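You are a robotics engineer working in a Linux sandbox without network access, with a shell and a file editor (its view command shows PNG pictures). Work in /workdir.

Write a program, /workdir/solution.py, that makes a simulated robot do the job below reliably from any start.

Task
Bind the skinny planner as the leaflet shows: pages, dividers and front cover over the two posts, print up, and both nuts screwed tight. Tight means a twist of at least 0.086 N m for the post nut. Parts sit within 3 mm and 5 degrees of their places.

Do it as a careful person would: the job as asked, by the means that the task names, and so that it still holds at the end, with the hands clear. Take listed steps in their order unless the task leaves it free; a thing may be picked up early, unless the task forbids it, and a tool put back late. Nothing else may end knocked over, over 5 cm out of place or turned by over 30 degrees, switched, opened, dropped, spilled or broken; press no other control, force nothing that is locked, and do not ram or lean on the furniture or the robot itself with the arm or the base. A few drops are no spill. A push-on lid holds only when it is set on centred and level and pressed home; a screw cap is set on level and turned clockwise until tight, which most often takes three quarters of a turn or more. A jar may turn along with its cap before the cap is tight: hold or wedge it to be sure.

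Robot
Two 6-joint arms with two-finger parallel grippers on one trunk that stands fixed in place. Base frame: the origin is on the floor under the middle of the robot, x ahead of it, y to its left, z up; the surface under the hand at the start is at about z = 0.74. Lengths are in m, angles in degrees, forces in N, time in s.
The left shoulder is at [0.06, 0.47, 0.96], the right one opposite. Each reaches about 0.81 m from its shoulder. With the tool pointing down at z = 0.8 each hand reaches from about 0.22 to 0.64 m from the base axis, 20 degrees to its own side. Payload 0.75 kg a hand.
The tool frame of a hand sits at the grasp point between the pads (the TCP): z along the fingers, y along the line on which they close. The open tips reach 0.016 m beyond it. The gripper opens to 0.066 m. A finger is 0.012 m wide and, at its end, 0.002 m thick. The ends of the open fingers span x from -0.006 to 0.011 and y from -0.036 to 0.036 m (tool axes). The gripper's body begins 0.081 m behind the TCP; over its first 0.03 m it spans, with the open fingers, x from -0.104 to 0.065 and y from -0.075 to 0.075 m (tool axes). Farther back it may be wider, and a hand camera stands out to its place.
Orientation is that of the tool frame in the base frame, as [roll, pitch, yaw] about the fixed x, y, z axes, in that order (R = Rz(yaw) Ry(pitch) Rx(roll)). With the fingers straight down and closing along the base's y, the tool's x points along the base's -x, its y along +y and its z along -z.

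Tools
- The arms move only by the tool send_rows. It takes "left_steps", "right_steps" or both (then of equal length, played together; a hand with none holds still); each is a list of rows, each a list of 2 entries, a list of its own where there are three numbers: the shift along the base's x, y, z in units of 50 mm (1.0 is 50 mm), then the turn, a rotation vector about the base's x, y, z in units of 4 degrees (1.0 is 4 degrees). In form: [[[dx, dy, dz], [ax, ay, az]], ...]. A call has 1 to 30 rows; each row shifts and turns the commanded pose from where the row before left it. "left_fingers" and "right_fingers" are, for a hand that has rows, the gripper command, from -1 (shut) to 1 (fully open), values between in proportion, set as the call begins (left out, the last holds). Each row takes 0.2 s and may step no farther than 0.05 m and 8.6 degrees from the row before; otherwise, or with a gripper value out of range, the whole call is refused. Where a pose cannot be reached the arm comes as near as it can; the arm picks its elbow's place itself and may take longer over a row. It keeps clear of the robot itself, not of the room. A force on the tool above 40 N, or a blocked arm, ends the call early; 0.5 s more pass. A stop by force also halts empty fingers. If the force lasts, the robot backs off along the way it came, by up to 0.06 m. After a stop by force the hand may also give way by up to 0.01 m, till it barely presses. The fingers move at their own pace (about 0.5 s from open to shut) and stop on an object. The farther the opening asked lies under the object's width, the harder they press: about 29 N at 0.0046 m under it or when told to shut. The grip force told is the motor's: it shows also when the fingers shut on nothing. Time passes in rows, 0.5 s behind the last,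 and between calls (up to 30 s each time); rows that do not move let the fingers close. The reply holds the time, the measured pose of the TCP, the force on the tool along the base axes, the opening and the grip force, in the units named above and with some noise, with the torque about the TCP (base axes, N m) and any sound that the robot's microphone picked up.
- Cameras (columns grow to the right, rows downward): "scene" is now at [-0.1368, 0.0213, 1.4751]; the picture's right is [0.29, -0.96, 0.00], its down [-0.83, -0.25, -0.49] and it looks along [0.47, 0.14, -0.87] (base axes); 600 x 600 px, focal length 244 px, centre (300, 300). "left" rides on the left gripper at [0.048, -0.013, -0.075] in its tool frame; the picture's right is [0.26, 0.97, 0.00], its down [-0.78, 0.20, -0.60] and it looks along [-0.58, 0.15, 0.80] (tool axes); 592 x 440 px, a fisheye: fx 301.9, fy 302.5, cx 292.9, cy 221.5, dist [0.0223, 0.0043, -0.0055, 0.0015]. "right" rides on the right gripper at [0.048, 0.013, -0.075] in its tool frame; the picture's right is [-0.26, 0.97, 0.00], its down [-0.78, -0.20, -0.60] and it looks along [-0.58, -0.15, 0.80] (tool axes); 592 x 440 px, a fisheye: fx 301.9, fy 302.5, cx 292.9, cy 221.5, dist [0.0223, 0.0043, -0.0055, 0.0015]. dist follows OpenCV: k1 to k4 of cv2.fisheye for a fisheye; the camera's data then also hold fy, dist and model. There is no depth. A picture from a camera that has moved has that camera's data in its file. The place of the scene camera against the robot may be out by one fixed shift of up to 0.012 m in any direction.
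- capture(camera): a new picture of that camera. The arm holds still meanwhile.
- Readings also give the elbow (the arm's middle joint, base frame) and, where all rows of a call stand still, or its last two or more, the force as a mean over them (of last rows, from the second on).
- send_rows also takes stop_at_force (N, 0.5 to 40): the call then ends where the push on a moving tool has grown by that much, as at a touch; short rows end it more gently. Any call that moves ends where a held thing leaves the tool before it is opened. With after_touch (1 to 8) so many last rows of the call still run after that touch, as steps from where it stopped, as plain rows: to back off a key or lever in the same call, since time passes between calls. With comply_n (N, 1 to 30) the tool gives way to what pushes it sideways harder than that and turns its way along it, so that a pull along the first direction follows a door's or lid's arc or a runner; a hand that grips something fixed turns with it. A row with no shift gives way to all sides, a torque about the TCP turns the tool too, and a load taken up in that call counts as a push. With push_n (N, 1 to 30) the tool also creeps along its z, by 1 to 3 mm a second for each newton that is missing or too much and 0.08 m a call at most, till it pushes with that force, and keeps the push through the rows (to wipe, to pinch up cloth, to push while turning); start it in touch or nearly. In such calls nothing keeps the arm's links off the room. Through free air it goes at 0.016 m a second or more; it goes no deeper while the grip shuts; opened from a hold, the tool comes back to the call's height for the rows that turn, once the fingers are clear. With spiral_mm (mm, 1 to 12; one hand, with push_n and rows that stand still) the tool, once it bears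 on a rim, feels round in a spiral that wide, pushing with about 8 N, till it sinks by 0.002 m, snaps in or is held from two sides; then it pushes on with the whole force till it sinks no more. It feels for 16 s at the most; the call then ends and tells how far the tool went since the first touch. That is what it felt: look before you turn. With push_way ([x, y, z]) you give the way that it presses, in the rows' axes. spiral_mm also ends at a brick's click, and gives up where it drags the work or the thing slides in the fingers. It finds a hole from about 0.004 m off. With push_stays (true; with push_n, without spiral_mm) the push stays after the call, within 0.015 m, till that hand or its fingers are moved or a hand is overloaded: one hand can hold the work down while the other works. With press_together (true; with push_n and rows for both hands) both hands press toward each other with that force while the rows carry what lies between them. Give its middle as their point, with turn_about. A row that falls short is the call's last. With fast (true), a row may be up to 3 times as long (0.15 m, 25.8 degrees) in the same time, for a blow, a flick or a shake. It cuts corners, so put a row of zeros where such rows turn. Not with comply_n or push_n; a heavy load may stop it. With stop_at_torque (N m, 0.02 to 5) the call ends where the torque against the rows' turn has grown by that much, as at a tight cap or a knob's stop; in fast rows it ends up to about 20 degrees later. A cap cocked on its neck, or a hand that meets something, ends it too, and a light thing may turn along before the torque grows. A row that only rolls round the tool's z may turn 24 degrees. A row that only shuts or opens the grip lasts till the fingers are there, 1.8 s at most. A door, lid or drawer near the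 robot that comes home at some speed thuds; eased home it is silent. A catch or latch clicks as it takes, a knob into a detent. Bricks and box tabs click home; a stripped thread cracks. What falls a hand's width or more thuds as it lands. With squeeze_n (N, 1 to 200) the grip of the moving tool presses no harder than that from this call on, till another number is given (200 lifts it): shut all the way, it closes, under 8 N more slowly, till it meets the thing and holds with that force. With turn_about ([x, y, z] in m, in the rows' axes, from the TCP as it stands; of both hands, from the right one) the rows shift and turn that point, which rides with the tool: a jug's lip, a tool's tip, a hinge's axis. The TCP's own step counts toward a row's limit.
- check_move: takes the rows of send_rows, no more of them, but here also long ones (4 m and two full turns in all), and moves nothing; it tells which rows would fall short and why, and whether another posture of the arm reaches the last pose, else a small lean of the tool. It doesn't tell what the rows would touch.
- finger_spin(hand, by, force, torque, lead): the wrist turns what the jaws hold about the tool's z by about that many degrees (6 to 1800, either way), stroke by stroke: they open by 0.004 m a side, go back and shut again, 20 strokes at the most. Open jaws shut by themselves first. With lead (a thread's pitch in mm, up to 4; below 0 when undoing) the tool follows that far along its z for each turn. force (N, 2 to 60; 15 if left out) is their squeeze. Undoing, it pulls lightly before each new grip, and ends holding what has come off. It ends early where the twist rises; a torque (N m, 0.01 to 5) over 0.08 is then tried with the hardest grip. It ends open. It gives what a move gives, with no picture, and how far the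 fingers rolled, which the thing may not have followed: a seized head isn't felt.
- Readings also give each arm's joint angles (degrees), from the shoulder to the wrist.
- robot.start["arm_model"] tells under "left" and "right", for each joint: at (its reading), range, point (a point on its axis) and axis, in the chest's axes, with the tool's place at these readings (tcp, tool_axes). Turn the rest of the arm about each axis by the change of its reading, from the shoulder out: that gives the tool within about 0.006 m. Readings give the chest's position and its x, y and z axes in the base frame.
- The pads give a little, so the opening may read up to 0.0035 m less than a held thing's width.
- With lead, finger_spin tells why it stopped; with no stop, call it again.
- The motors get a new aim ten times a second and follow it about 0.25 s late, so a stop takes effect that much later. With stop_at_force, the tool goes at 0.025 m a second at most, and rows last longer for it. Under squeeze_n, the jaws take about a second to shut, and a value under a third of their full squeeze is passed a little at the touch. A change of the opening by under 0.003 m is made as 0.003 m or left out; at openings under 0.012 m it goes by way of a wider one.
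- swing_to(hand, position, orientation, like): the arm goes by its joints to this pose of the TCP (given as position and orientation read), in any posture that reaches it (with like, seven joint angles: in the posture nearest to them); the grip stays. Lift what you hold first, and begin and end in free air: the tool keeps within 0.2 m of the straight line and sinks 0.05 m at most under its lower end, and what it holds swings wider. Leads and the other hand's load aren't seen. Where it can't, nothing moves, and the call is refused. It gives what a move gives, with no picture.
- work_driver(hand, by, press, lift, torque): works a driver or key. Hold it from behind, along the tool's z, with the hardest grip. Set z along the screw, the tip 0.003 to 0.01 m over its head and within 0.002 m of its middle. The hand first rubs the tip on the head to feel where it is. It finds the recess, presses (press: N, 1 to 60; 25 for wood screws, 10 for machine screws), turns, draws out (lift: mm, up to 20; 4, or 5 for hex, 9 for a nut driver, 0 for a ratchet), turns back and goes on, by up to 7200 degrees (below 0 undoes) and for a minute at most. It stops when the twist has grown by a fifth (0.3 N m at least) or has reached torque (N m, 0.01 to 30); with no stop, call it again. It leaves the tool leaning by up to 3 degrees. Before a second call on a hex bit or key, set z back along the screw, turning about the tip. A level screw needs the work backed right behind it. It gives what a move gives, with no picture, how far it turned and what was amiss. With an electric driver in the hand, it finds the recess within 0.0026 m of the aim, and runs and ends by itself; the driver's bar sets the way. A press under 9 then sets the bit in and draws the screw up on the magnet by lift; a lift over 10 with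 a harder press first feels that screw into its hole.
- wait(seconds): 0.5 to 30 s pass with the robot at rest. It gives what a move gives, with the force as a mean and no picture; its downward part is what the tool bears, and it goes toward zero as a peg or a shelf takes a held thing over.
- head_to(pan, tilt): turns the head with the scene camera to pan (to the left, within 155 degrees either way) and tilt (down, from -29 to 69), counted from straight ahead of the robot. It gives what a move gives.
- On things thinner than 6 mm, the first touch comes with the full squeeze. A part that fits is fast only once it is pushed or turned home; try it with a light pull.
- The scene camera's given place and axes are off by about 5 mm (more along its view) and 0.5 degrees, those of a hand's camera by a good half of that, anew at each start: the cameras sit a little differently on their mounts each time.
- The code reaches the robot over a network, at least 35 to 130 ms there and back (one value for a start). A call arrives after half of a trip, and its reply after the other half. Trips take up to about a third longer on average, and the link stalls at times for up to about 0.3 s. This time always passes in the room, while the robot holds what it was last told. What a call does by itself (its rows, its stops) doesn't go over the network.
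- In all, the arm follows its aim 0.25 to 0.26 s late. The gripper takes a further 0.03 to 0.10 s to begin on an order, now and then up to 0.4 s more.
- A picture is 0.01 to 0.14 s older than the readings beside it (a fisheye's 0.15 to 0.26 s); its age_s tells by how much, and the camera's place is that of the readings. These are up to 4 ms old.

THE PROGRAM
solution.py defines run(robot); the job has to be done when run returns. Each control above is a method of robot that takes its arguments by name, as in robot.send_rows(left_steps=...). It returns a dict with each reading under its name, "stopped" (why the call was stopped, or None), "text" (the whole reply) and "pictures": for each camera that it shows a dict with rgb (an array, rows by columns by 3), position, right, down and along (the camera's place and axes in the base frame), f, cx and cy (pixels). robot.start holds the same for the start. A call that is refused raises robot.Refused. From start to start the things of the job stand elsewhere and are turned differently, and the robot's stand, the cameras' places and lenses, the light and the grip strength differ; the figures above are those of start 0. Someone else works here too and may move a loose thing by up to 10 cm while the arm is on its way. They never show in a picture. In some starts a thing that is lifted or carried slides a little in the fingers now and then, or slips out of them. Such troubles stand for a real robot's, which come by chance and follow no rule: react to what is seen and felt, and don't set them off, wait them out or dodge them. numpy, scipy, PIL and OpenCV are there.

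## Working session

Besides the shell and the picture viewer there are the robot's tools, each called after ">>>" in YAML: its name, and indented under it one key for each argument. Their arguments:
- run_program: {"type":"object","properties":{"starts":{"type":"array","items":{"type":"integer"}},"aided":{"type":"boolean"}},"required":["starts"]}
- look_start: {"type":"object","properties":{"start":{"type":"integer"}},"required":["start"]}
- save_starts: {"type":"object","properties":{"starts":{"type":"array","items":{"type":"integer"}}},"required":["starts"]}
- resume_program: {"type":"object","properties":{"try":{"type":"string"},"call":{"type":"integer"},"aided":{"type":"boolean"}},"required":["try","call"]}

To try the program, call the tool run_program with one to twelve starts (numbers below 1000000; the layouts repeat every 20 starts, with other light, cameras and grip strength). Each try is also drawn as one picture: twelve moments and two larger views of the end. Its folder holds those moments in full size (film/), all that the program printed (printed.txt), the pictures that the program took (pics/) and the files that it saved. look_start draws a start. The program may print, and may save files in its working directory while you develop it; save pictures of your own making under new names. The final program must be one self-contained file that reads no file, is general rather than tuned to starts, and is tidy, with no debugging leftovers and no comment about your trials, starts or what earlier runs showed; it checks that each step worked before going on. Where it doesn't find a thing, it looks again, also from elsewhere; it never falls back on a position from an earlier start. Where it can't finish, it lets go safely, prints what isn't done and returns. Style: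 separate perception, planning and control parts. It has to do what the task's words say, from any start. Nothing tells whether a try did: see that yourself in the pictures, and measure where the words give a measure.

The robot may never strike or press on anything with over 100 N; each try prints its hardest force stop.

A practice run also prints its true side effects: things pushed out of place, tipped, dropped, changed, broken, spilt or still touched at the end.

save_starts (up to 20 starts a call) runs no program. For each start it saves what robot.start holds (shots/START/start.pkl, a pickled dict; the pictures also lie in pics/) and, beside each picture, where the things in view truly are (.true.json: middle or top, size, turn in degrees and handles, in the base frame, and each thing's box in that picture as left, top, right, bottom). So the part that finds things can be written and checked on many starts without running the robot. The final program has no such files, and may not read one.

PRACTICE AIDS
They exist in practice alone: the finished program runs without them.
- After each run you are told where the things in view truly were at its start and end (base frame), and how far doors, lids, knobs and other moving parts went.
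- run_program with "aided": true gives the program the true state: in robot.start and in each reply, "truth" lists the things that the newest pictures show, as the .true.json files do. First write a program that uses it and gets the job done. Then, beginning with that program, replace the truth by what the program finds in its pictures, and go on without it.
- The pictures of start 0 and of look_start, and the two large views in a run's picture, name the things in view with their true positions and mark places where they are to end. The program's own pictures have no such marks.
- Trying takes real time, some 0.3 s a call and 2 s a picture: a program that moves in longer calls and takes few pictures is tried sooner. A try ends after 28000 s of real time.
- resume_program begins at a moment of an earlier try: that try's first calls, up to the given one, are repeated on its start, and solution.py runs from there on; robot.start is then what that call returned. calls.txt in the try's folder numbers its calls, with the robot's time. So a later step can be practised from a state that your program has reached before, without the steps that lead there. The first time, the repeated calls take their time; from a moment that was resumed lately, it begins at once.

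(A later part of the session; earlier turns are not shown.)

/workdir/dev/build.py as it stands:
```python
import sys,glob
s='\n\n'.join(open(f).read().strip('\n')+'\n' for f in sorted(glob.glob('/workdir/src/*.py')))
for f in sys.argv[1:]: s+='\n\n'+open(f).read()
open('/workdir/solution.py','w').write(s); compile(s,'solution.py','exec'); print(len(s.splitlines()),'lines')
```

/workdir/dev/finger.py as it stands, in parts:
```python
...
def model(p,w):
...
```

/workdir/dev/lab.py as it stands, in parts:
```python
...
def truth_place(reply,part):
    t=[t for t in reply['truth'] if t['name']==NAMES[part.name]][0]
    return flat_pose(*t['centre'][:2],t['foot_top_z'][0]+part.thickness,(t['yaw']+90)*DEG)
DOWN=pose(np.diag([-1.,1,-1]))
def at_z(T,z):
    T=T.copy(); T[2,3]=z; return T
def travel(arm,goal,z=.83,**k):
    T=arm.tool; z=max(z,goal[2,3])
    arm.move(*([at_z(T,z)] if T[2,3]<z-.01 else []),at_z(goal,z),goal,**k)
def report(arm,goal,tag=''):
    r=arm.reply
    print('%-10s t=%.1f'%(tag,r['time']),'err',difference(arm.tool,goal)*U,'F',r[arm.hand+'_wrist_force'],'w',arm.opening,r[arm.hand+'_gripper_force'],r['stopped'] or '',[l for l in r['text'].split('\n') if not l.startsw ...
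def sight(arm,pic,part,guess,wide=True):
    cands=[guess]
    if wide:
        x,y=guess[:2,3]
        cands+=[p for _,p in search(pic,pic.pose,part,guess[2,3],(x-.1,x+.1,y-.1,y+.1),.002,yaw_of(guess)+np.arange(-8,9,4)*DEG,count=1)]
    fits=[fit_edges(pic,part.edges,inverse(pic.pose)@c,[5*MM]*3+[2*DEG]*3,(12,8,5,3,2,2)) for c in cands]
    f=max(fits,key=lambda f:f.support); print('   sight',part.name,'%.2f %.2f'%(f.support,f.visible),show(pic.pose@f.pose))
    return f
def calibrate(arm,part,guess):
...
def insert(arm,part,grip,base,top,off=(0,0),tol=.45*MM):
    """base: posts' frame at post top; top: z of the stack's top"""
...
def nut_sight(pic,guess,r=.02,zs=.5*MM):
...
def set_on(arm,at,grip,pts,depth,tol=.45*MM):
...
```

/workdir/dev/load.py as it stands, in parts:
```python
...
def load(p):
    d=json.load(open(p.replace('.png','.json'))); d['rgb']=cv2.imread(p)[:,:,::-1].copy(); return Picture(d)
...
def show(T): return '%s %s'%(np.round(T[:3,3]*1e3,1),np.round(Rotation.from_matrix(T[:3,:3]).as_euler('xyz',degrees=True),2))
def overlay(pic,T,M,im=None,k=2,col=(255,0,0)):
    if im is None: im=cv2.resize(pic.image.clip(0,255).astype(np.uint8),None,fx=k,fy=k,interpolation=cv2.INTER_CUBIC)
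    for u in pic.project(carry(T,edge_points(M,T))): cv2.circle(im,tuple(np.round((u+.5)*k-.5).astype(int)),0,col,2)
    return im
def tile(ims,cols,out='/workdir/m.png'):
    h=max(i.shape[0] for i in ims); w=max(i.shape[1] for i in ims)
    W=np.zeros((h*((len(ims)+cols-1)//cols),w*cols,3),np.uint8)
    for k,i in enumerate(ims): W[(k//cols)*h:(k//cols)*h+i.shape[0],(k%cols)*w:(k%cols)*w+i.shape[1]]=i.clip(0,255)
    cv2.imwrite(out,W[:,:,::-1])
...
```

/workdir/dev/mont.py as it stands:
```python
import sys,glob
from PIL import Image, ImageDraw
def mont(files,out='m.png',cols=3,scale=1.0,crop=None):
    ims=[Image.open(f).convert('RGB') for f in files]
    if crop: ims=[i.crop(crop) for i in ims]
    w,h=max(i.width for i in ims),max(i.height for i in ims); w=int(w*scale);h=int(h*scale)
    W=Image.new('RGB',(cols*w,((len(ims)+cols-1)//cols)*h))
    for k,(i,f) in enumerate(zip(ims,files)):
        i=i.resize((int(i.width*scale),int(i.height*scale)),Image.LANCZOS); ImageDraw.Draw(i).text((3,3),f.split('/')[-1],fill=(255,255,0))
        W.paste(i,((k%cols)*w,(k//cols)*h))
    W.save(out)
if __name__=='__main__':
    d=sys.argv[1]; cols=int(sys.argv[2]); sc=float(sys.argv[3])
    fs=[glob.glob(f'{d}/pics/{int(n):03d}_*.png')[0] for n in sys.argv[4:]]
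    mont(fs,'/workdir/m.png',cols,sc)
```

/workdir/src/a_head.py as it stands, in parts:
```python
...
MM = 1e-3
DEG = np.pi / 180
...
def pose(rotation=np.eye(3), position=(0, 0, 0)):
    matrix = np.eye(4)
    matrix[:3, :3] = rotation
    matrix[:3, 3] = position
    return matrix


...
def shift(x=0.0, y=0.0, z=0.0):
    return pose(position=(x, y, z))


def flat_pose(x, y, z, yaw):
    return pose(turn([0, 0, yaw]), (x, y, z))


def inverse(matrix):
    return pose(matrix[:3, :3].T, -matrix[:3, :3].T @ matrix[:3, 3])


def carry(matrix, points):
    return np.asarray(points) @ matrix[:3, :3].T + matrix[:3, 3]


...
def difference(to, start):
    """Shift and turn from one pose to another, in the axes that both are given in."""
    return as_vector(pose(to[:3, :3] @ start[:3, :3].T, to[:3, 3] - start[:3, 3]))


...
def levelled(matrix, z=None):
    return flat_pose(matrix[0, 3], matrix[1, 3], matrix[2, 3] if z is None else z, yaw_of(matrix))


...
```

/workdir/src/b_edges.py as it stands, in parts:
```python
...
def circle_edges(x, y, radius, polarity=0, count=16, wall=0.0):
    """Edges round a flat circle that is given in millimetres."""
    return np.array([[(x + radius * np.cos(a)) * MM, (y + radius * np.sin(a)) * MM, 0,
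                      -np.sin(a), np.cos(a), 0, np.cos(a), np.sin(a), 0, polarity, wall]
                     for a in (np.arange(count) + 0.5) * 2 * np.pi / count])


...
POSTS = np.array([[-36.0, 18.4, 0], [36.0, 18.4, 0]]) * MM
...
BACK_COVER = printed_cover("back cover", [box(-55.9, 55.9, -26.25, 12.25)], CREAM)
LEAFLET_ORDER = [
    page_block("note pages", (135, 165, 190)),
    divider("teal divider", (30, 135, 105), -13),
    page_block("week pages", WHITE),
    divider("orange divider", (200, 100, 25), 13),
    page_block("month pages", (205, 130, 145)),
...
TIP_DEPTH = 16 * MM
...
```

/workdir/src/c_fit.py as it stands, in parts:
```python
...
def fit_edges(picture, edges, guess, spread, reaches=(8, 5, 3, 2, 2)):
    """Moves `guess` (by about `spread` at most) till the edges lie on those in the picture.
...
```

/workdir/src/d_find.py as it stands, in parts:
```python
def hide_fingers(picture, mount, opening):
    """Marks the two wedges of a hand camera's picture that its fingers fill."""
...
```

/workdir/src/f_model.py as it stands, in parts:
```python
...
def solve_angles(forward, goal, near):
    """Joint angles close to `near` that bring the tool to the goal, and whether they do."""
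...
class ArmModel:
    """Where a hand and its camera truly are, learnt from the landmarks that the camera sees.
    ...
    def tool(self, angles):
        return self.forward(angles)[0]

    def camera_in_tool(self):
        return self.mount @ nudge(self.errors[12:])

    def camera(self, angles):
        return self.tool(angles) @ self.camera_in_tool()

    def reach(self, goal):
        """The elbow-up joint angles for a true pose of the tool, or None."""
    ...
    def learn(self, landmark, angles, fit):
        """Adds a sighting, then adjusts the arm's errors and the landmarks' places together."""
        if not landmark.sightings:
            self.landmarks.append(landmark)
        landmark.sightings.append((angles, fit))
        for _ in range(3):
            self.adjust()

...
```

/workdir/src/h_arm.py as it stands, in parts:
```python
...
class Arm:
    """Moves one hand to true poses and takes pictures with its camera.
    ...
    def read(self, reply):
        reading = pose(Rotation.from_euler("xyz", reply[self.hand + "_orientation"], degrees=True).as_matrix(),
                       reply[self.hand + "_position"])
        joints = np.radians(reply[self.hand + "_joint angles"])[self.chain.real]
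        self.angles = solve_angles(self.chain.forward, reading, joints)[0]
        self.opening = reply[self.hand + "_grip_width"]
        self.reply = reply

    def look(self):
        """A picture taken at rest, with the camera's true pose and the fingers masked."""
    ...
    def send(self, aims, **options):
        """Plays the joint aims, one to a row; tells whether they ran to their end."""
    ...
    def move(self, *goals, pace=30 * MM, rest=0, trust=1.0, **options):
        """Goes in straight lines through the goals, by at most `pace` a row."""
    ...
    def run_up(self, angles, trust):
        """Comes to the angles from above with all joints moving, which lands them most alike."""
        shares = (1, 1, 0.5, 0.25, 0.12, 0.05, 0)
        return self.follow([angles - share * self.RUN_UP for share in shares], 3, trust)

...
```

View /workdir/m.png

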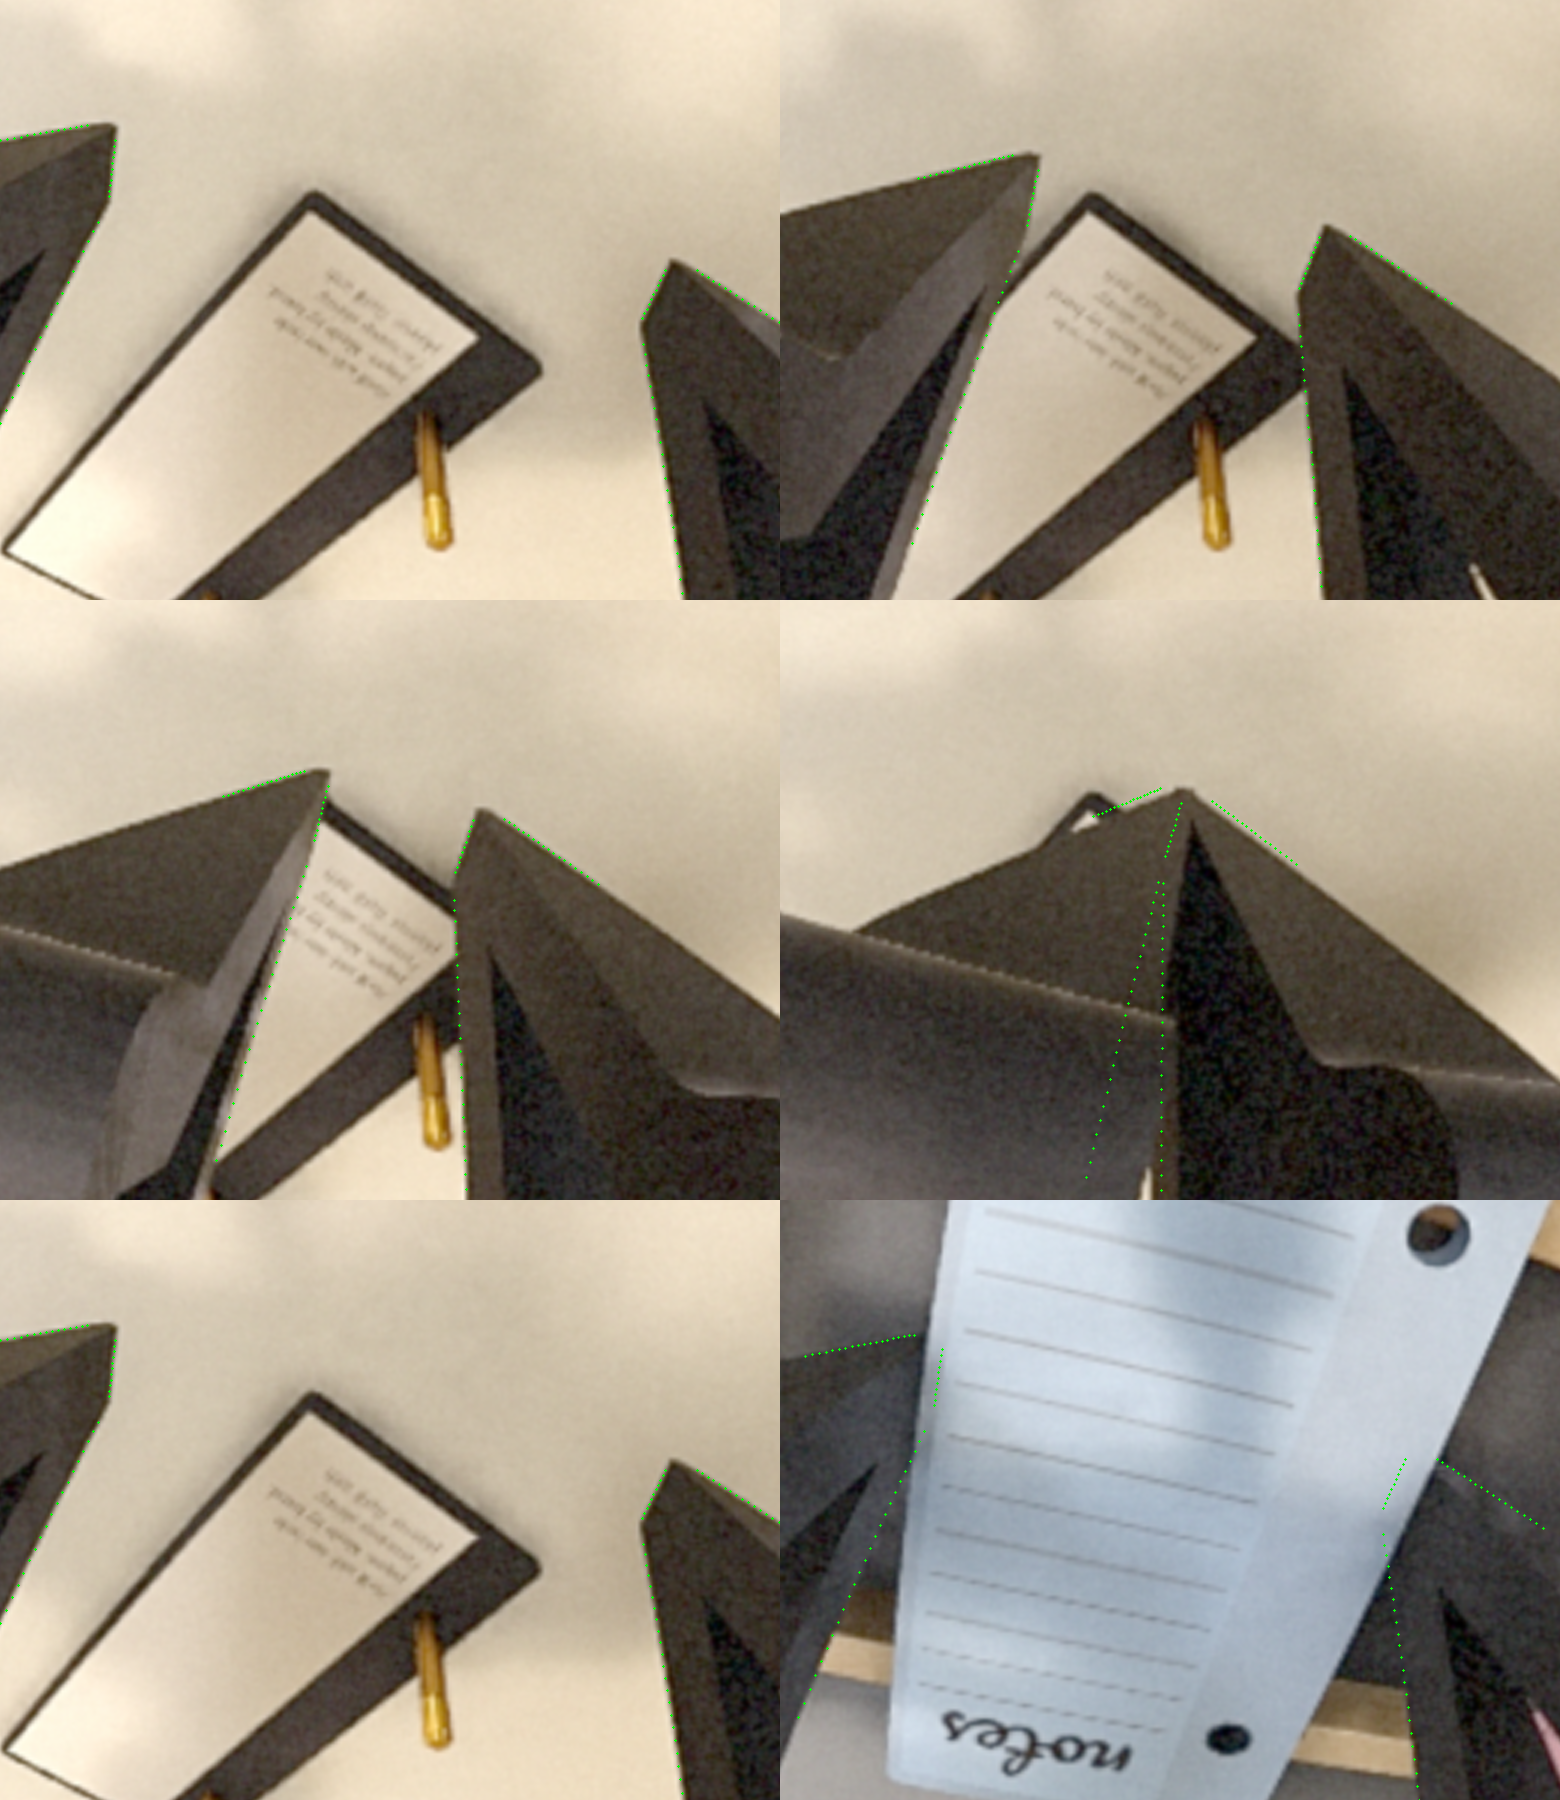

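```bash
cd /workdir; python dev/mont.py runs/010_start8 2 1.3 195 204 206 212; head -40 runs/009_start8/printed.txt | cut -c1-220
```

```text
dict_keys(['stopped', 'text', 'time', 'left_position', 'left_orientation', 'left_wrist_force', 'left_wrist_torque', 'left_grip_width', 'left_gripper_force', 'left_joint angles', 'left_elbow', 'right_position', 'right_ori
mount [ 49.   -9.5 -74.4] [-36.62   0.01  75.18] 0.9722222222222222
   sight month pages 0.85 0.95 [341.1 260.9 757.8] [-1.05  2.27 15.45]
   errors [ 0.   -0.14 -0.12 -3.28 -0.12 -0.12] [351.7 266.4 761. ] [ 0.    0.   13.05]
   sight month pages 0.97 0.63 [345.2 268.5 761.5] [-0.5   0.44 13.1 ]
   errors [ 0.    0.18 -0.72 -3.51  0.09  5.24] [350.6 266.8 761. ] [ 0.   0.  18.3]
   sight month pages 0.94 0.90 [350.4 266.1 761.6] [ 0.01  0.55 18.39]
   errors [ 0.    0.15 -0.36 -3.36 -0.28  5.2 ] [350.3 266.5 761. ] [ 0.   0.  18.4]
   sight month pages 0.89 0.93 [350.2 266.4 761.5] [ 0.14  0.23 18.47]
   posts 0.60 [-0.12 -0.77 -0.12 -0.8 ] [350.3 265.8 775.3] [-0.    0.   18.51]
   sight front cover 0.93 1.00 [363.  -5. 763.] [-0.28 -0.31 -2.28]
above      t=178.0 err [ 4.39 -1.82  3.14 -0.22 -0.99  0.3 ] F [-10.0, 14.5, 2.4] w 0.066 0.0  []
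down       t=180.0 err [-2.56  1.2  -2.18 -0.03  0.55 -0.1 ] F [-1.3, 0.7, 3.5] w 0.066 0.0  []
shut       t=181.8 err [-0.69  0.41 -0.22  0.12  0.18  0.  ] F [-4.9, 6.4, 4.4] w 0.055 18.5  []
   held 0.99 0.93 [-2.6 -1.3  8.5] [-0.24  0.9   0.04]
time: 187.1
left_position: [0.3424, 0.2546, 0.8249]
left_orientation: [-177.6, -2.1, -164.0]
left_wrist_force: [6.7, -6.5, -3.8]
left_mean force: [6.87, -6.01, -3.86]
left_wrist_torque: [0.06, -0.01, 0.05]
left_grip_width: 0.055
left_gripper_force: 18.0
left_joint angles: [35.5, 15.5, 0.0, 118.7, 4.5, 45.4, 48.4]
left_elbow: [0.1719, 0.3901, 1.233]
right_position: [0.2976, -0.3522, 0.9593]
right_orientation: [178.6, 0.6, 179.9]
right_wrist_force: [0.1, -0.6, 0.4]
right_mean force: [-0.21, -0.15, -0.35]
right_wrist_torque: [0.01, 0.04, 0.02]
right_grip_width: 0.066
right_gripper_force: 0.0
right_joint angles: [25.6, -14.8, 0.0, 125.6, 1.1, 68.2, 25.3]
right_elbow: [0.0431, -0.4781, 1.265]
left joints allow a turn about the tool's z of: [220.0, -120.0]
chest position: [0.0001, -0.0002, 0.9601]
chest axes: [[1.0, 0.0, 0.0], [0.0, 1.0, 0.0], [0.0, 0.0, 1.0]]
head pan, tilt: [16.3, 60.1]
   held 1.00 0.95 [-3.6 -1.5 15.1] [ 0.49 -2.77  0.06]
   settle 0 [-0.81 -0.25 -0.82 -0.22] h 6.0 [ 0.12  0.23 -0.11 -0.01  0.32  0.14]
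```

View /workdir/m.png

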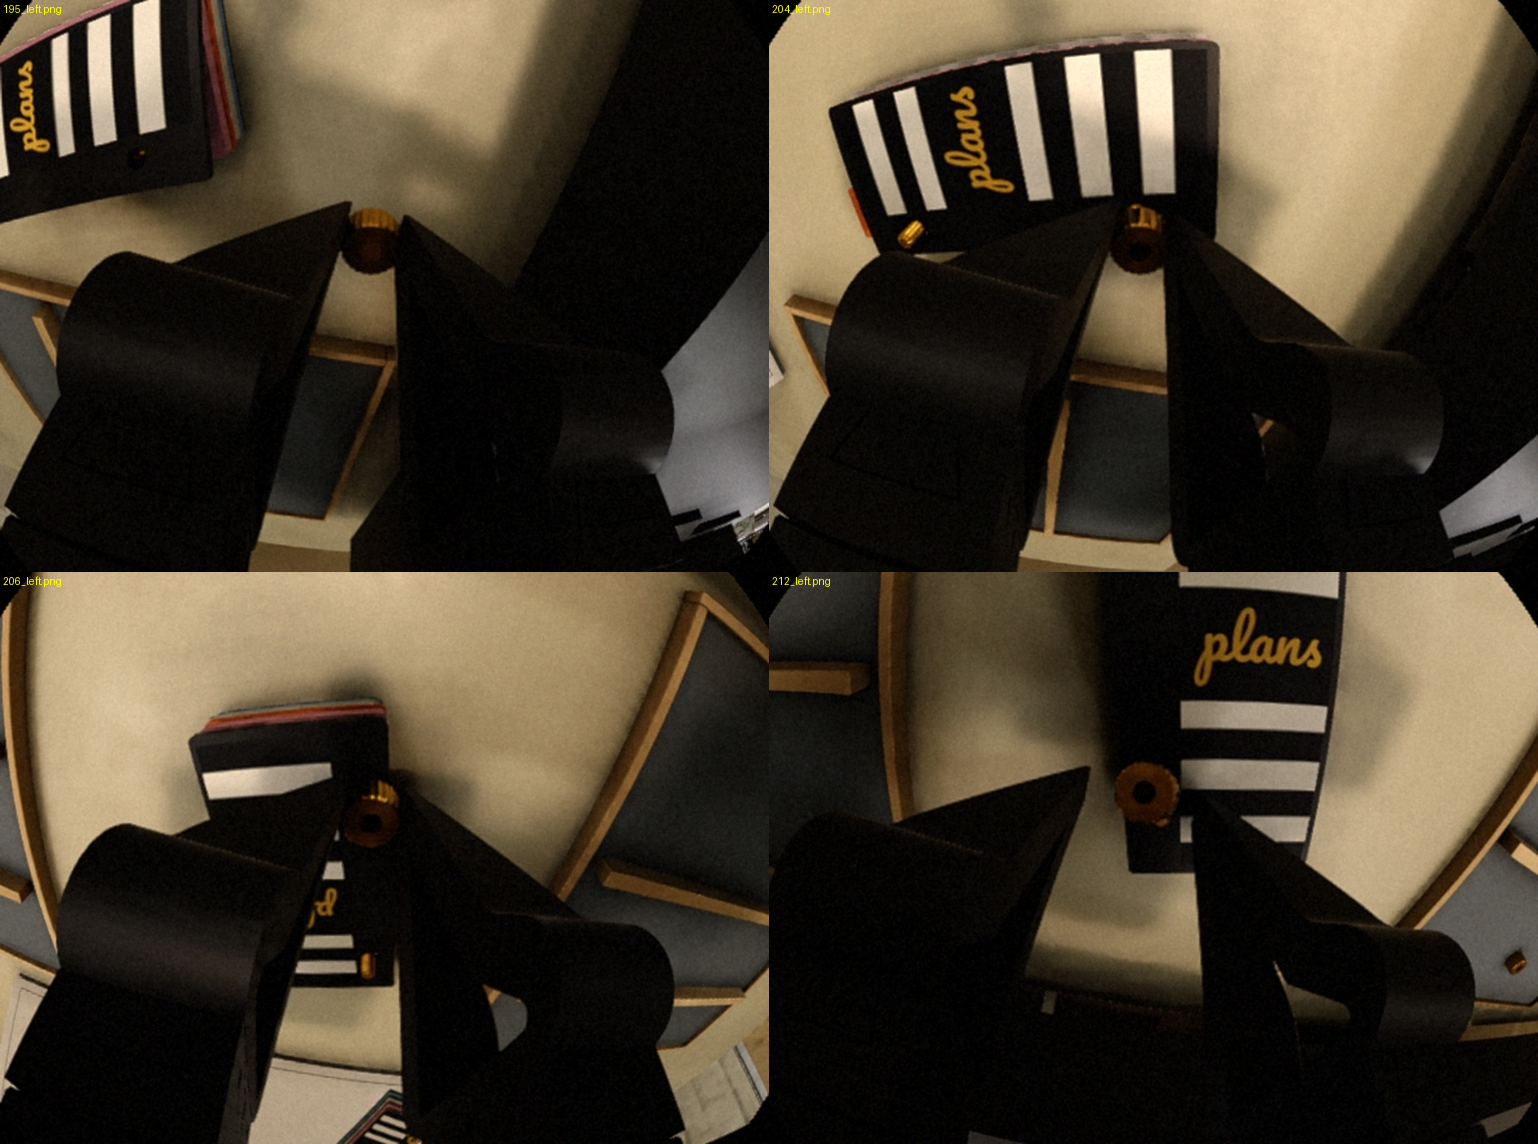

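```bash
cd /workdir; cat > dev/an4.py <<'E'
exec(open('dev/load.py').read())
st=pickle.load(open('shots/8/start.pkl','rb'))
class R: start=st
L=Arm(R,'left')
L.model.errors,L.model.mount,_,P,_,_=pickle.load(open('runs/009_start8/state.pkl','rb'))
print('errors',L.model.errors[:12]/DEG,L.model.errors[12:15]*1e3,L.model.errors[15:]/DEG); print('told',show(L.told_mount),'mount',show(L.model.mount),show(L.model.camera_in_tool()),'P',show(P))
FC=LEAFLET_ORDER[-1]
ims=[]
q=np.radians([35,15,118,45,0,120])
for n,j6 in ((183,48),(195,120),(204,124),(206,32),(208,-56),(210,-144)):
    pic=load(f'runs/010_start8/pics/{n}_left.png')
    q=np.radians([35,15,118,45,0,j6]); q[3:5]=np.radians([45,4]) if 0 else q[3:5]
    seed=L.model.reach(pic.pose@inverse(L.told_mount))
    q=solve_angles(L.chain.forward,pic.pose@inverse(L.told_mount),seed)[0]
    cam=L.model.camera(q); hide_fingers(pic,L.model.camera_in_tool(),.014)
    G=P.copy(); G[2,3]=.764
    f=max([fit_edges(pic,FC.edges,inverse(cam)@G@shift(dx,dy),[5*MM]*3+[2*DEG]*3,(12,8,5,3,2,2)) for dx in(-.004,0,.004) for dy in (-.004,0,.004)],key=lambda f:f.support)
    W=cam@f.pose
    print(n,q/DEG,'sup %.2f %.2f'%(f.support,f.visible),show(W),'post in tool',carry(inverse(L.model.tool(q))@W,POSTS[0]+[0,0,.011])*1e3)
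    ims.append(overlay(pic,f.pose,FC.edges,k=1))
tile(ims,3)
E
python dev/an4.py
```

```text
errors [-0.   -0.12 -0.51 -3.37 -0.24  5.09  0.   -1.    0.24 -0.08 -0.02  0.  ] [ 0.01  0.02 -0.02] [-0.25  0.13  0.08]
told [ 48.2 -12.5 -74.1] [-36.62   0.01  75.18] mount [ 49.   -9.5 -74.4] [-36.62   0.01  75.18] [ 49.   -9.5 -74.4] [-36.87   0.16  75.17] P [349.1 266.5 774.8] [ 0.    0.   18.53]
183 [ 35.14  18.82 119.63   3.57  42.38  48.35] sup 0.44 0.71 [347.9 268.4 771.3] [ 1.18 -0.3  18.32] post in tool [36.2 21.  18.9]
195 [ 47.62   7.85 138.45   2.48  35.85 133.41] sup 0.37 0.67 [341.6 266.2 772.2] [-0.14 -0.09 18.4 ] post in tool [  4.59 -62.62  17.03]
204 [ 38.55  15.16 128.5    3.24  36.75 123.87] sup 0.96 0.88 [348.4 265.6 767.1] [-0.55  2.22 18.09] post in tool [ 0.44 -0.76 14.08]
206 [ 37.54  15.63 127.79   5.18  38.29  31.94] sup 0.90 0.40 [350.3 265.2 766.4] [-0.02  2.69 17.94] post in tool [-3.23 -2.55 13.96]
208 [ 37.84  16.26 127.03   3.44  39.68 -56.3 ] sup 0.86 0.50 [349.1 263.8 766.6] [-0.89  2.54 17.05] post in tool [-5.7   1.6  12.96]
210 [  38.56   16.27  127.03    1.78   38.5  -144.31] sup 0.89 0.56 [343.5 262.2 767. ] [ 0.04  1.64 17.41] post in tool [-7.53  4.86 12.74]
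```

```bash
cd /workdir; sed -n 40,75p runs/009_start8/printed.txt | cut -c1-260; ls runs/009_start8/pics | grep png | tr '\n' ' '; ls runs/010_start8/film
```

```text
   settle 0 [-0.81 -0.25 -0.82 -0.22] h 6.0 [ 0.12  0.23 -0.11 -0.01  0.32  0.14]
   settle 1 [-1.7  -0.43 -1.66 -0.54] h 2.2 [ 0.25 -0.    0.24 -0.05 -0.08  0.19]
   settle 2 [-0.69 -1.23 -0.89 -0.63] h 2.6 [ 0.04  0.03  0.06  0.35 -0.12  0.28]
   settle 3 [ 0.22 -0.83  0.18 -0.7 ] h 3.3 [-0.02  0.01 -0.12  0.24  0.01 -0.09]
   settle 4 [ 0.35 -0.27  0.43 -0.51] h 3.0 [ 0.06 -0.07  0.12 -0.14 -0.32 -0.02]
   settle 5 [ 0.5  -0.15  0.54 -0.25] h 2.6 [-0.09  0.16 -0.18  0.19  0.15 -0.32]
   settle 6 [ 0.77  0.01  0.85 -0.22] h 2.4 [ 0.01  0.11 -0.02 -0.2  -0.14 -0.02]
   settle 7 [ 0.74  0.12  0.82 -0.11] h 2.8 [-0.17  0.05 -0.04  0.25 -0.11 -0.55]
   settle 8 [-0.09  0.26 -0.21  0.64] h 2.5 [-0.04  0.07  0.01 -0.05  0.07  0.31]
   settle 9 [0.33 0.07 0.24 0.34] h 3.8 [-0.03  0.02 -0.28 -0.04  0.41  0.2 ]
pushed     t=216.6 err [-1.91  0.62 -4.27  0.28  0.58  0.32] F [1.6, -0.9, 3.6] w 0.055 18.4  []
   joints moved [ 0.07  1.16  0.29  0.22 -0.46  0.01]
bottom     t=218.5 err [-0.35  0.28  0.36  0.19 -0.   -0.25] F [-0.5, 2.3, 2.4] w 0.055 18.6  []
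   held 0.99 0.95 [-3.5 -1.5 15.1] [ 0.43 -2.47  0.05]
open       t=220.2 err [-0.27  0.21 -0.13  0.13 -0.22 -0.27] F [2.9, -1.4, 3.5] w 0.066 0.1  []
   sight front cover 1.00 0.97 [348.1 266.8 763.7] [-0.24  0.07 18.25]
   posts 0.76 [ 0.63 -0.8   0.63 -0.44] [349.1 266.5 774.8] [-0.    0.   18.53]
   nut 1.54 0.80 1.00 [259.5 401.5 756. ] [0. 0. 0.] [259.8 401.7 756. ] [-0.  0. -0.]
   nut 1.61 0.78 1.00 [259.3 401.7 756. ] [ 0.  0. -0.] [259.6 401.8 756. ] [0. 0. 0.]
above      t=230.8 err [ 2.26 -1.72  0.31 -0.09 -0.12  0.61] F [-4.9, 2.0, 3.9] w 0.0361 0.0  []
down       t=232.6 err [-1.64  0.5   0.07 -0.08 -0.14 -0.37] F [2.0, -1.8, 4.2] w 0.0361 0.1  []
shut       t=235.1 err [-3.18  1.86 -0.64  0.26  0.33 -0.57] F [-1.0, 0.3, 1.5] w 0.0141 12.9  []
   nut 0.26 0.00 0.62 [268.  408.  805.6] [0.   0.   0.52] [268.  408.  805.6] [0.   0.   0.52]
   grip [-0.2  0.   7.4] [ 0.26  0.33 -0.57] [-6.2 -4.9  7.4] [ 0.26  0.33 -0.57]
   settle 0 [0.16 0.8 ] h 7.1 [ 0.04 -0.08  0.1  -0.4  -0.06  0.34]
   settle 1 [0.88 0.39] h 3.8 [-0.2  -0.09 -0.09  0.12  0.03 -0.32]
   settle 2 [-1.49  0.42] h 2.6 [ 0.13 -0.14  0.38 -0.05 -0.24  0.13]
   settle 3 [ 0.19 -0.71] h 2.4 [-0.01  0.26 -0.27  0.22  0.28 -0.21]
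   settle 4 [0.03 0.  ] h 3.7 [-0.02 -0.03 -0.16  0.04  0.26 -0.18]
pushed     t=256.7 err [-0.99 -0.61 -0.93 -0.03  0.47  0.25] F [-1.3, 0.0, 10.8] w 0.0141 13.1  []
   joints moved [ 0.02  0.82  0.    0.49 -0.02  0.01]
time: 288.3
left_position: [0.2943, 0.2645, 0.7877]
left_orientation: [-178.0, -2.5, 140.5]
left_wrist_force: [-0.5, 0.8, 2.2]
left_mean force: [-0.54, 1.21, 1.92]
132_left.png 135_left.png 136_left.png 139_left.png 140_left.png 142_left.png 143_left.png 145_left.png 146_left.png 148_left.png 154_left.png 156_left.png 157_left.png 173_left.png 174_left.png 176_left.png 177_left.png 181_left.png 184_left.png 185_left.png 187_left.png 193_left.png 194_left.png 197_left.png 198_left.png 207_left.png 210_left.png 213_left.png 215_left.png 218_left.png 00_163s.png
01_173s.png
02_182s.png
03_182s.png
04_194s.png
05_204s.png
06_217s.png
07_229s.png
08_243s.png
09_243s.png
10_258s.png
11_269s.png
```

```bash
cd /workdir; sed -n 125,160p runs/009_start8/calls.txt | tr '\n' ';'; python - <<'E'
import sys; sys.path.insert(0,'dev')
from mont import mont
mont(['runs/009_start8/pics/181_left.png','runs/009_start8/pics/177_left.png','runs/010_start8/pics/183_left.png','runs/010_start8/pics/194_left.png'],'m.png',2,1.2)
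E
```

```text
125 181.8 s send_rows;126 183.5 s send_rows;127 183.6 s capture;128 187.1 s send_rows;129 187.2 s capture;130 187.3 s capture;131 188.5 s send_rows;132 191.1 s send_rows;133 193.7 s send_rows;134 196.3 s send_rows;135 198.9 s send_rows;136 201.5 s send_rows;137 204.1 s send_rows;138 206.8 s send_rows;139 209.4 s send_rows;140 212.0 s send_rows;141 214.6 s send_rows;142 216.6 s send_rows;143 216.7 s capture;144 216.8 s capture;145 218.5 s send_rows;146 218.6 s capture;147 218.7 s capture;148 220.2 s send_rows;149 221.4 s send_rows;150 223.0 s send_rows;151 223.1 s capture;152 225.8 s send_rows;153 225.9 s capture;154 226.0 s capture;155 227.7 s send_rows;156 227.8 s capture;157 229.8 s send_rows;158 230.8 s send_rows;159 232.6 s send_rows;160 235.1 s send_rows;
```

View /workdir/m.png

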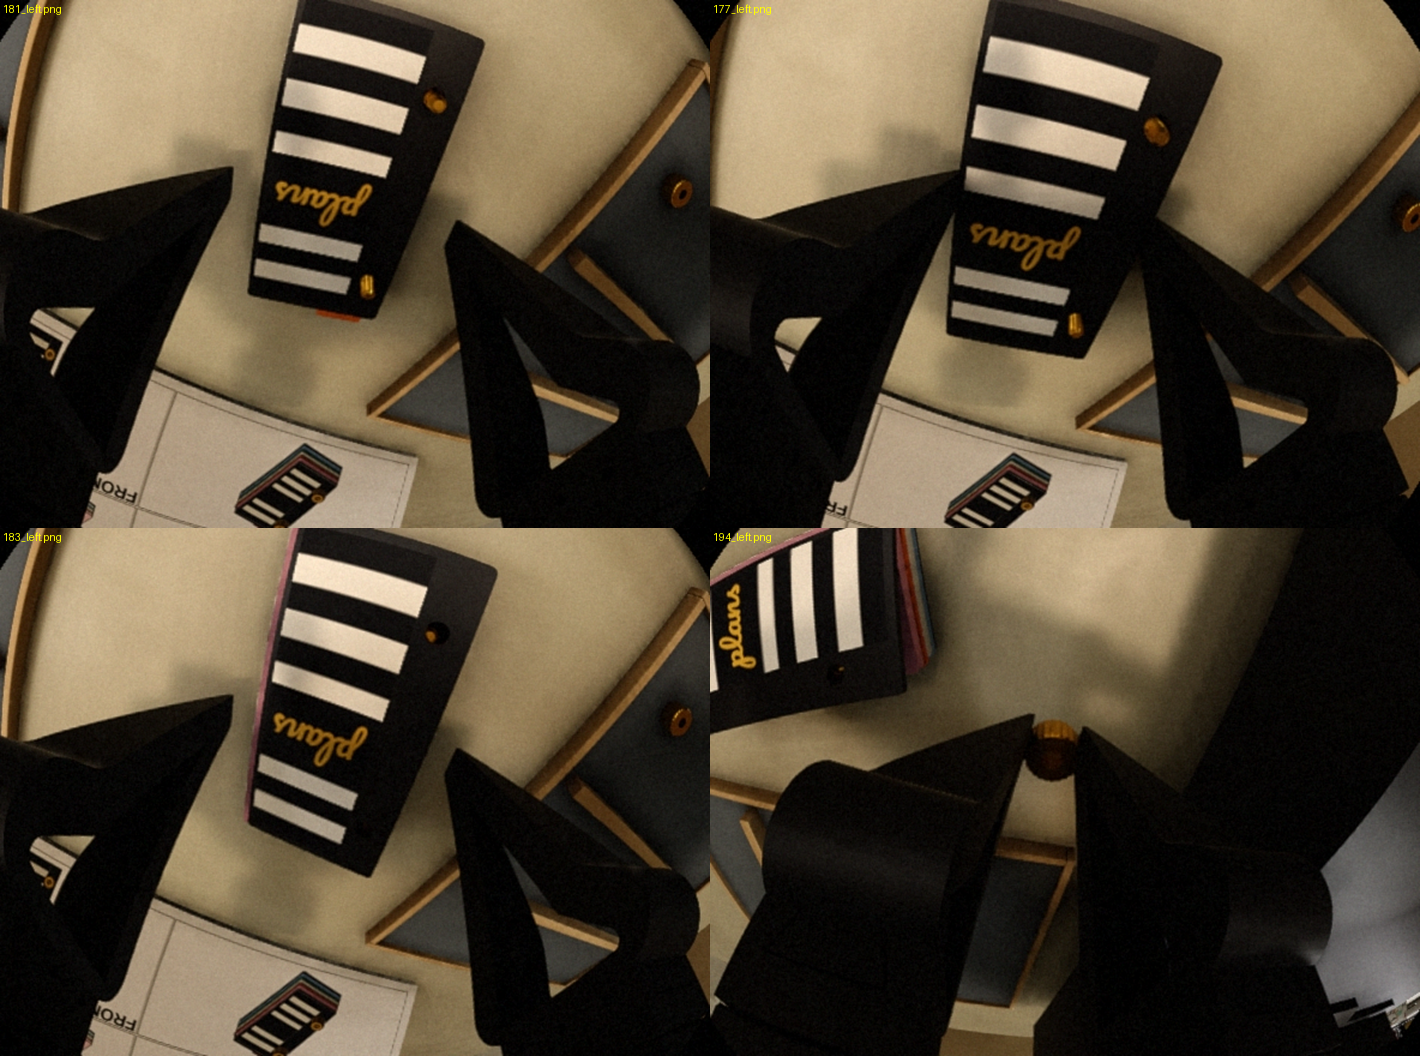

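```bash
cd /workdir
grep -A14 "== 8 " layouts.txt | head -14
cat > dev/rec.py <<'E'
import pickle as _pickle
class Recorder:
    def __init__(s,robot):
        s._r=robot; s.start=robot.start; s.Refused=robot.Refused; s._f=open('log.pkl','wb'); s._put(('start',{},robot.start))
    def _put(s,x): _pickle.dump(x,s._f); s._f.flush()
    def __getattr__(s,name):
        def call(**k):
            try: r=getattr(s._r,name)(**k)
            except s.Refused as e: s._put((name,k,'Refused '+str(e))); raise
            s._put((name,k,r)); return r
        return call
_run=run
def run(robot): _run(Recorder(robot))
E
cat > dev/x5.py <<'E'
ArmModel.SPREAD[12:15]=2*MM
NUT_OUT=circle_edges(0,0,7.3,0,60,wall=10*MM)
def precise(arm,goal,tol=.6*MM,ztol=1*MM):
    q=arm.model.reach(goal)
    for k in range(10):
        arm.run_up(q,[1,.6,.4][min(k,2)]); e=difference(arm.tool,goal); print('   precise',k,e*U)
        if np.linalg.norm(e[:2])<tol and abs(e[2])<ztol: break
def held_nut(arm,grip):
    pic=arm.look(); C=arm.model.camera_in_tool()
    f=fit_edges(pic,NUT_OUT,inverse(C)@inverse(grip),[1*MM,1*MM,.3*MM,1e-3,1e-3,1e-4],(6,4,3,2,2))
    g=inverse(C@f.pose); print('   held nut %.2f %.2f'%(f.support,f.visible),show(grip@DOWN),show(g@DOWN)); return g
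def tell(arm,ref,tag):
    report(arm,ref,tag); print('      torque',arm.reply['left_wrist_torque'],'j6 %.1f lag %.2f'%(arm.angles[5]/DEG,(arm.aim-arm.angles)[5]/DEG))
    r=arm.robot.capture(camera='left'); print('      ',[(t['name'],t['centre'],t['yaw'],t['tilt']) for t in r.get('truth',[]) if ('nut' in t['name'] and t['centre'][1]>.1) or 'back' in t['name']])
def spin(arm,by,rest=2,**k):
    aim=arm.aim.copy(); n=int(abs(by)/(20*DEG))+1
    return arm.send([aim+np.eye(6)[5]*by*min(s,n)/n for s in range(1,n+1+rest)],**k)
def run(robot):
    L=Arm(robot,'left'); st=robot.start
    lm=calibrate(L,BACK_COVER,truth_place(st,BACK_COVER))
    print('mount',show(L.model.camera_in_tool()))
    for dy in (-90,70):
        travel(L,at_z(lm.place@flat_pose(0,0,0,dy*DEG)@DOWN,.80),z=.80,rest=3)
        f=sight(L,L.look(),BACK_COVER,lm.place,False); L.model.learn(lm,L.angles,f); print('   errors',L.model.errors[:6]/DEG,show(lm.place),'mount',show(L.model.camera_in_tool()))
    t=[t for t in st['truth'] if 'nut' in t['name'] and t['centre'][1]>.2][0]
    off=lm.place[:3,3]-truth_place(st,BACK_COVER)[:3,3]; print('off',off*1e3)
    guess=flat_pose(t['centre'][0]+off[0],t['centre'][1]+off[1],.756,0)
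    for h in (.05,.035):
        travel(L,flat_pose(*guess[:3,3],0)@shift(0,0,h)@DOWN,z=.80,rest=3)
        guess=levelled(nut_sight(L.look(),guess))
    place=flat_pose(*guess[:2,3],.756,0); grip=shift(0,0,TIP_DEPTH-.0075)@DOWN
    L.grip(.035); L.move(place@shift(0,0,.012)@grip,pace=.008)
    precise(L,place@grip,1*MM); grip=inverse(place)@L.tool
    L.grip(0,15); report(L,place@grip,'shut'); L.look(); L.grip(.026); spin(L,-90*DEG); report(L,place@grip,'turned'); L.look(); L.grip(0,15); report(L,place@grip,'shut')
    grip=shift(0,0,L.tool[2,3]-.756)@DOWN
    L.move(at_z(L.tool,.81),pace=.01)
    yaw=90*DEG
    at=lm.place@shift(*POSTS[0]); at=flat_pose(*at[:2,3],.785,yaw)
    travel(L,at@shift(0,.06,.02)@grip,z=.81,rest=3); grip=held_nut(L,grip)
    travel(L,at@shift(.0,0,.03)@grip,z=.81,rest=3); pic=L.look()
    f=sight(L,pic,BACK_COVER,lm.place,False); L.model.learn(lm,L.angles,f); print('   errors',L.model.errors[:6]/DEG,show(lm.place),'mount',show(L.model.camera_in_tool()))
    held_nut(L,grip)
    at=lm.place@shift(*POSTS[0]); at=flat_pose(*at[:2,3],.785,yaw)
    set_on(L,at,grip,np.array([[0,0,-.010]]),5*MM,tol=.35*MM); tell(L,at@grip,'set')
    sight(L,L.look(),BACK_COVER,lm.place,False)
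    for k in range(3):
        spin(L,-90*DEG); tell(L,at@grip,'turn')
    L.grip(.026); tell(L,at@grip,'open')
    spin(L,270*DEG); L.grip(0,15); tell(L,at@grip,'regrip')
    for k in range(3):
        spin(L,-90*DEG); tell(L,at@grip,'turn')
    L.grip(.026); tell(L,at@grip,'open')
E
python dev/build.py dev/lab.py dev/x5.py dev/rec.py
```

```text
== 8 [0.3547, 0.2943, 1.0493] [0.3453, -0.0655, 0.9843] [16.3, 60.1] [-0.1357  0.021   1.476 ] 288.7 [0.0001, -0.0002, 0.9601] [0.06, 0.47, 0.0]
     month page block [0.352, 0.577, 0.76] [0.056, 0.117, 0.005] -89.0
     note page block [0.353, 0.491, 0.76] [0.056, 0.117, 0.005] -89.0
     page tray [0.338, 0.491, 0.749] [0.26, 0.28, 0.018] -89.0
     week page block [0.354, 0.405, 0.76] [0.056, 0.117, 0.005] -89.0
     post nut [0.252, 0.397, 0.751] [0.015, 0.015, 0.01] -167.0
     back cover [0.35, 0.26, 0.757] [0.056, 0.117, 0.035] -73.0
     planner leaflet [0.618, 0.238, 0.873] [0.42, 0.193, 0.265] -91.0
     orange tab divider [0.362, 0.074, 0.759] [0.056, 0.128, 0.003] -94.0
     post nut [0.246, -0.003, 0.751] [0.015, 0.015, 0.01] 86.0
     cover tray [0.335, -0.01, 0.749] [0.26, 0.28, 0.018] -94.0
     striped front cover [0.35, -0.011, 0.759] [0.056, 0.117, 0.003] -94.0
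     teal tab divider [0.349, -0.097, 0.759] [0.056, 0.128, 0.003] -94.0
     folded teal t-shirt [0.53, -0.405, 0.771] [0.189, 0.229, 0.021] -89.0
871 lines
```

>>> run_program:
  starts: [8]
  aided: true

```text
start 8: the program ran to its end; ended at 89 s after 68 calls; force stops 0; side effects: none; picture: runs/011_start8/film.png
truly, at the start (base frame, m): back cover middle [0.35, 0.26, 0.757], turned -73.0 degrees; note page block middle [0.353, 0.491, 0.76], turned -89.0 degrees; teal tab divider middle [0.349, -0.097, 0.759], turned -94.0 degrees; week page block middle [0.354, 0.405, 0.76], turned -89.0 degrees; orange tab divider middle [0.362, 0.074, 0.759], turned -94.0 degrees; month page block middle [0.352, 0.577, 0.76], turned -89.0 degrees; striped front cover middle [0.35, -0.011, 0.759], turned -94.0 degrees; post nut middle [0.252, 0.397, 0.751], turned -167.0 degrees; post nut middle [0.246, -0.003, 0.751], turned 86.0 degrees; cover tray middle [0.335, -0.01, 0.749], turned -94.0 degrees; planner leaflet middle [0.618, 0.238, 0.873], turned -91.0 degrees; page tray middle [0.338, 0.491, 0.749], turned -89.0 degrees; folded teal t-shirt middle [0.53, -0.405, 0.771], turned -89.0 degrees
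truly, at the end (base frame, m): back cover middle [0.272, 0.293, 0.757], turned 84.0 degrees; note page block middle [0.353, 0.491, 0.76], turned -89.0 degrees; teal tab divider middle [0.349, -0.097, 0.759], turned -94.0 degrees; week page block middle [0.354, 0.405, 0.76], turned -89.0 degrees; orange tab divider middle [0.362, 0.074, 0.759], turned -94.0 degrees; month page block middle [0.352, 0.577, 0.76], turned -89.0 degrees; striped front cover middle [0.35, -0.011, 0.759], turned -94.0 degrees; post nut middle [0.305, 0.271, 0.776], turned -165.0 degrees; post nut middle [0.246, -0.003, 0.751], turned 86.0 degrees; page tray middle [0.338, 0.491, 0.749], turned -89.0 degrees; cover tray middle [0.335, -0.01, 0.749], turned -94.0 degrees; planner leaflet middle [0.618, 0.238, 0.873], turned -91.0 degrees; folded teal t-shirt middle [0.53, -0.405, 0.771], turned -89.0 degrees
6 124.7 lag 0.00
       [('back cover', [0.347, 0.261, 0.757], -74.0, 0), ('post nut', [0.308, 0.269, 0.776], 14.0, 0)]
   sight back cover 0.97 0.94 [352.5 265.  743. ] [-0.57 -0.05 17.18]
turn       t=69.0 err [ -3.64   2.33  -3.86  -1.28   2.07 -89.44] F [-3.8, 4.7, 7.0] w 0.0139 12.2  []
      torque [-0.05, -0.2, 0.05] j6 32.7 lag 2.04
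       [('back cover', [0.347, 0.261, 0.757], -74.0, 0), ('post nut', [0.307, 0.269, 0.776], -75.0, 0)]
turn       t=71.1 err [  -2.2     3.01   -4.49   -3.61    3.41 -178.96] F [0.0, 1.9, 8.2] w 0.0141 12.6  []
      torque [0.13, 0.03, 0.1] j6 -54.9 lag -0.45
       [('back cover', [0.347, 0.261, 0.757], -74.0, 0), ('post nut', [0.307, 0.269, 0.776], -164.0, 0)]
turn       t=73.2 err [-1.48  1.82 -5.87  2.72 -1.15 91.07] F [4.4, -2.8, 4.1] w 0.0141 13.2  []
      torque [-0.05, 0.11, 0.2] j6 -142.8 lag -2.53
       [('back cover', [0.347, 0.261, 0.757], -74.0, 0), ('post nut', [0.307, 0.269, 0.776], 106.0, 0)]
open       t=74.8 err [-2.69  1.83 -6.39  2.82 -0.93 90.37] F [1.1, -0.9, 1.6] w 0.0262 0.1  []
      torque [0.03, -0.06, 0.07] j6 -143.7 lag -1.65
       [('back cover', [0.347, 0.261, 0.757], -74.0, 0), ('post nut', [0.307, 0.269, 0.776], 105.0, 0)]
regrip     t=80.5 err [ -4.73   3.72 -10.76   1.49   1.4    0.29] F [5.6, -3.5, 0.2] w 0.0141 12.4  []
      torque [0.03, 0.09, 0.05] j6 124.6 lag 0.08
       [('back cover', [0.345, 0.261, 0.757], -75.0, 0), ('post nut', [0.305, 0.27, 0.776], 105.0, 0)]
turn       t=82.6 err [ -9.83   4.13  -9.92  -1.53   3.66 -89.86] F [-5.3, 2.2, -0.5] w 0.0141 13.4  []
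      torque [-0.01, -0.11, 0.09] j6 32.5 lag 2.15
       [('back cover', [0.332, 0.249, 0.758], -97.0, 1), ('post nut', [0.299, 0.271, 0.777], 15.0, 1)]
turn       t=84.8 err [  -7.31    5.92   -8.73   -4.98    4.42 -179.18] F [-6.5, 4.7, 0.8] w 0.0141 12.6  []
      torque [-0.03, -0.14, 0.06] j6 -55.1 lag -0.25
       [('back cover', [0.279, 0.24, 0.761], 174.0, 5), ('post nut', [0.303, 0.274, 0.778], -75.0, 5)]
turn       t=86.9 err [-3.97  1.67 -8.88  3.19 -1.18 90.14] F [5.0, -4.0, -1.9] w 0.0141 13.0  []
      torque [0.11, 0.04, 0.09] j6 -143.2 lag -2.07
       [('back cover', [0.272, 0.292, 0.763], 83.0, 6), ('post nut', [0.307, 0.268, 0.778], -165.0, 6)]
open       t=88.8 err [-4.18  1.49 -8.89  3.2  -1.02 90.25] F [0.8, -1.9, -1.3] w 0.026 0.0  []
      torque [0.1, 0.05, 0.04] j6 -143.4 lag -1.95
       [('back cover', [0.272, 0.293, 0.757], 84.0, 0), ('post nut', [0.305, 0.271, 0.776], -165.0, 0)]
```

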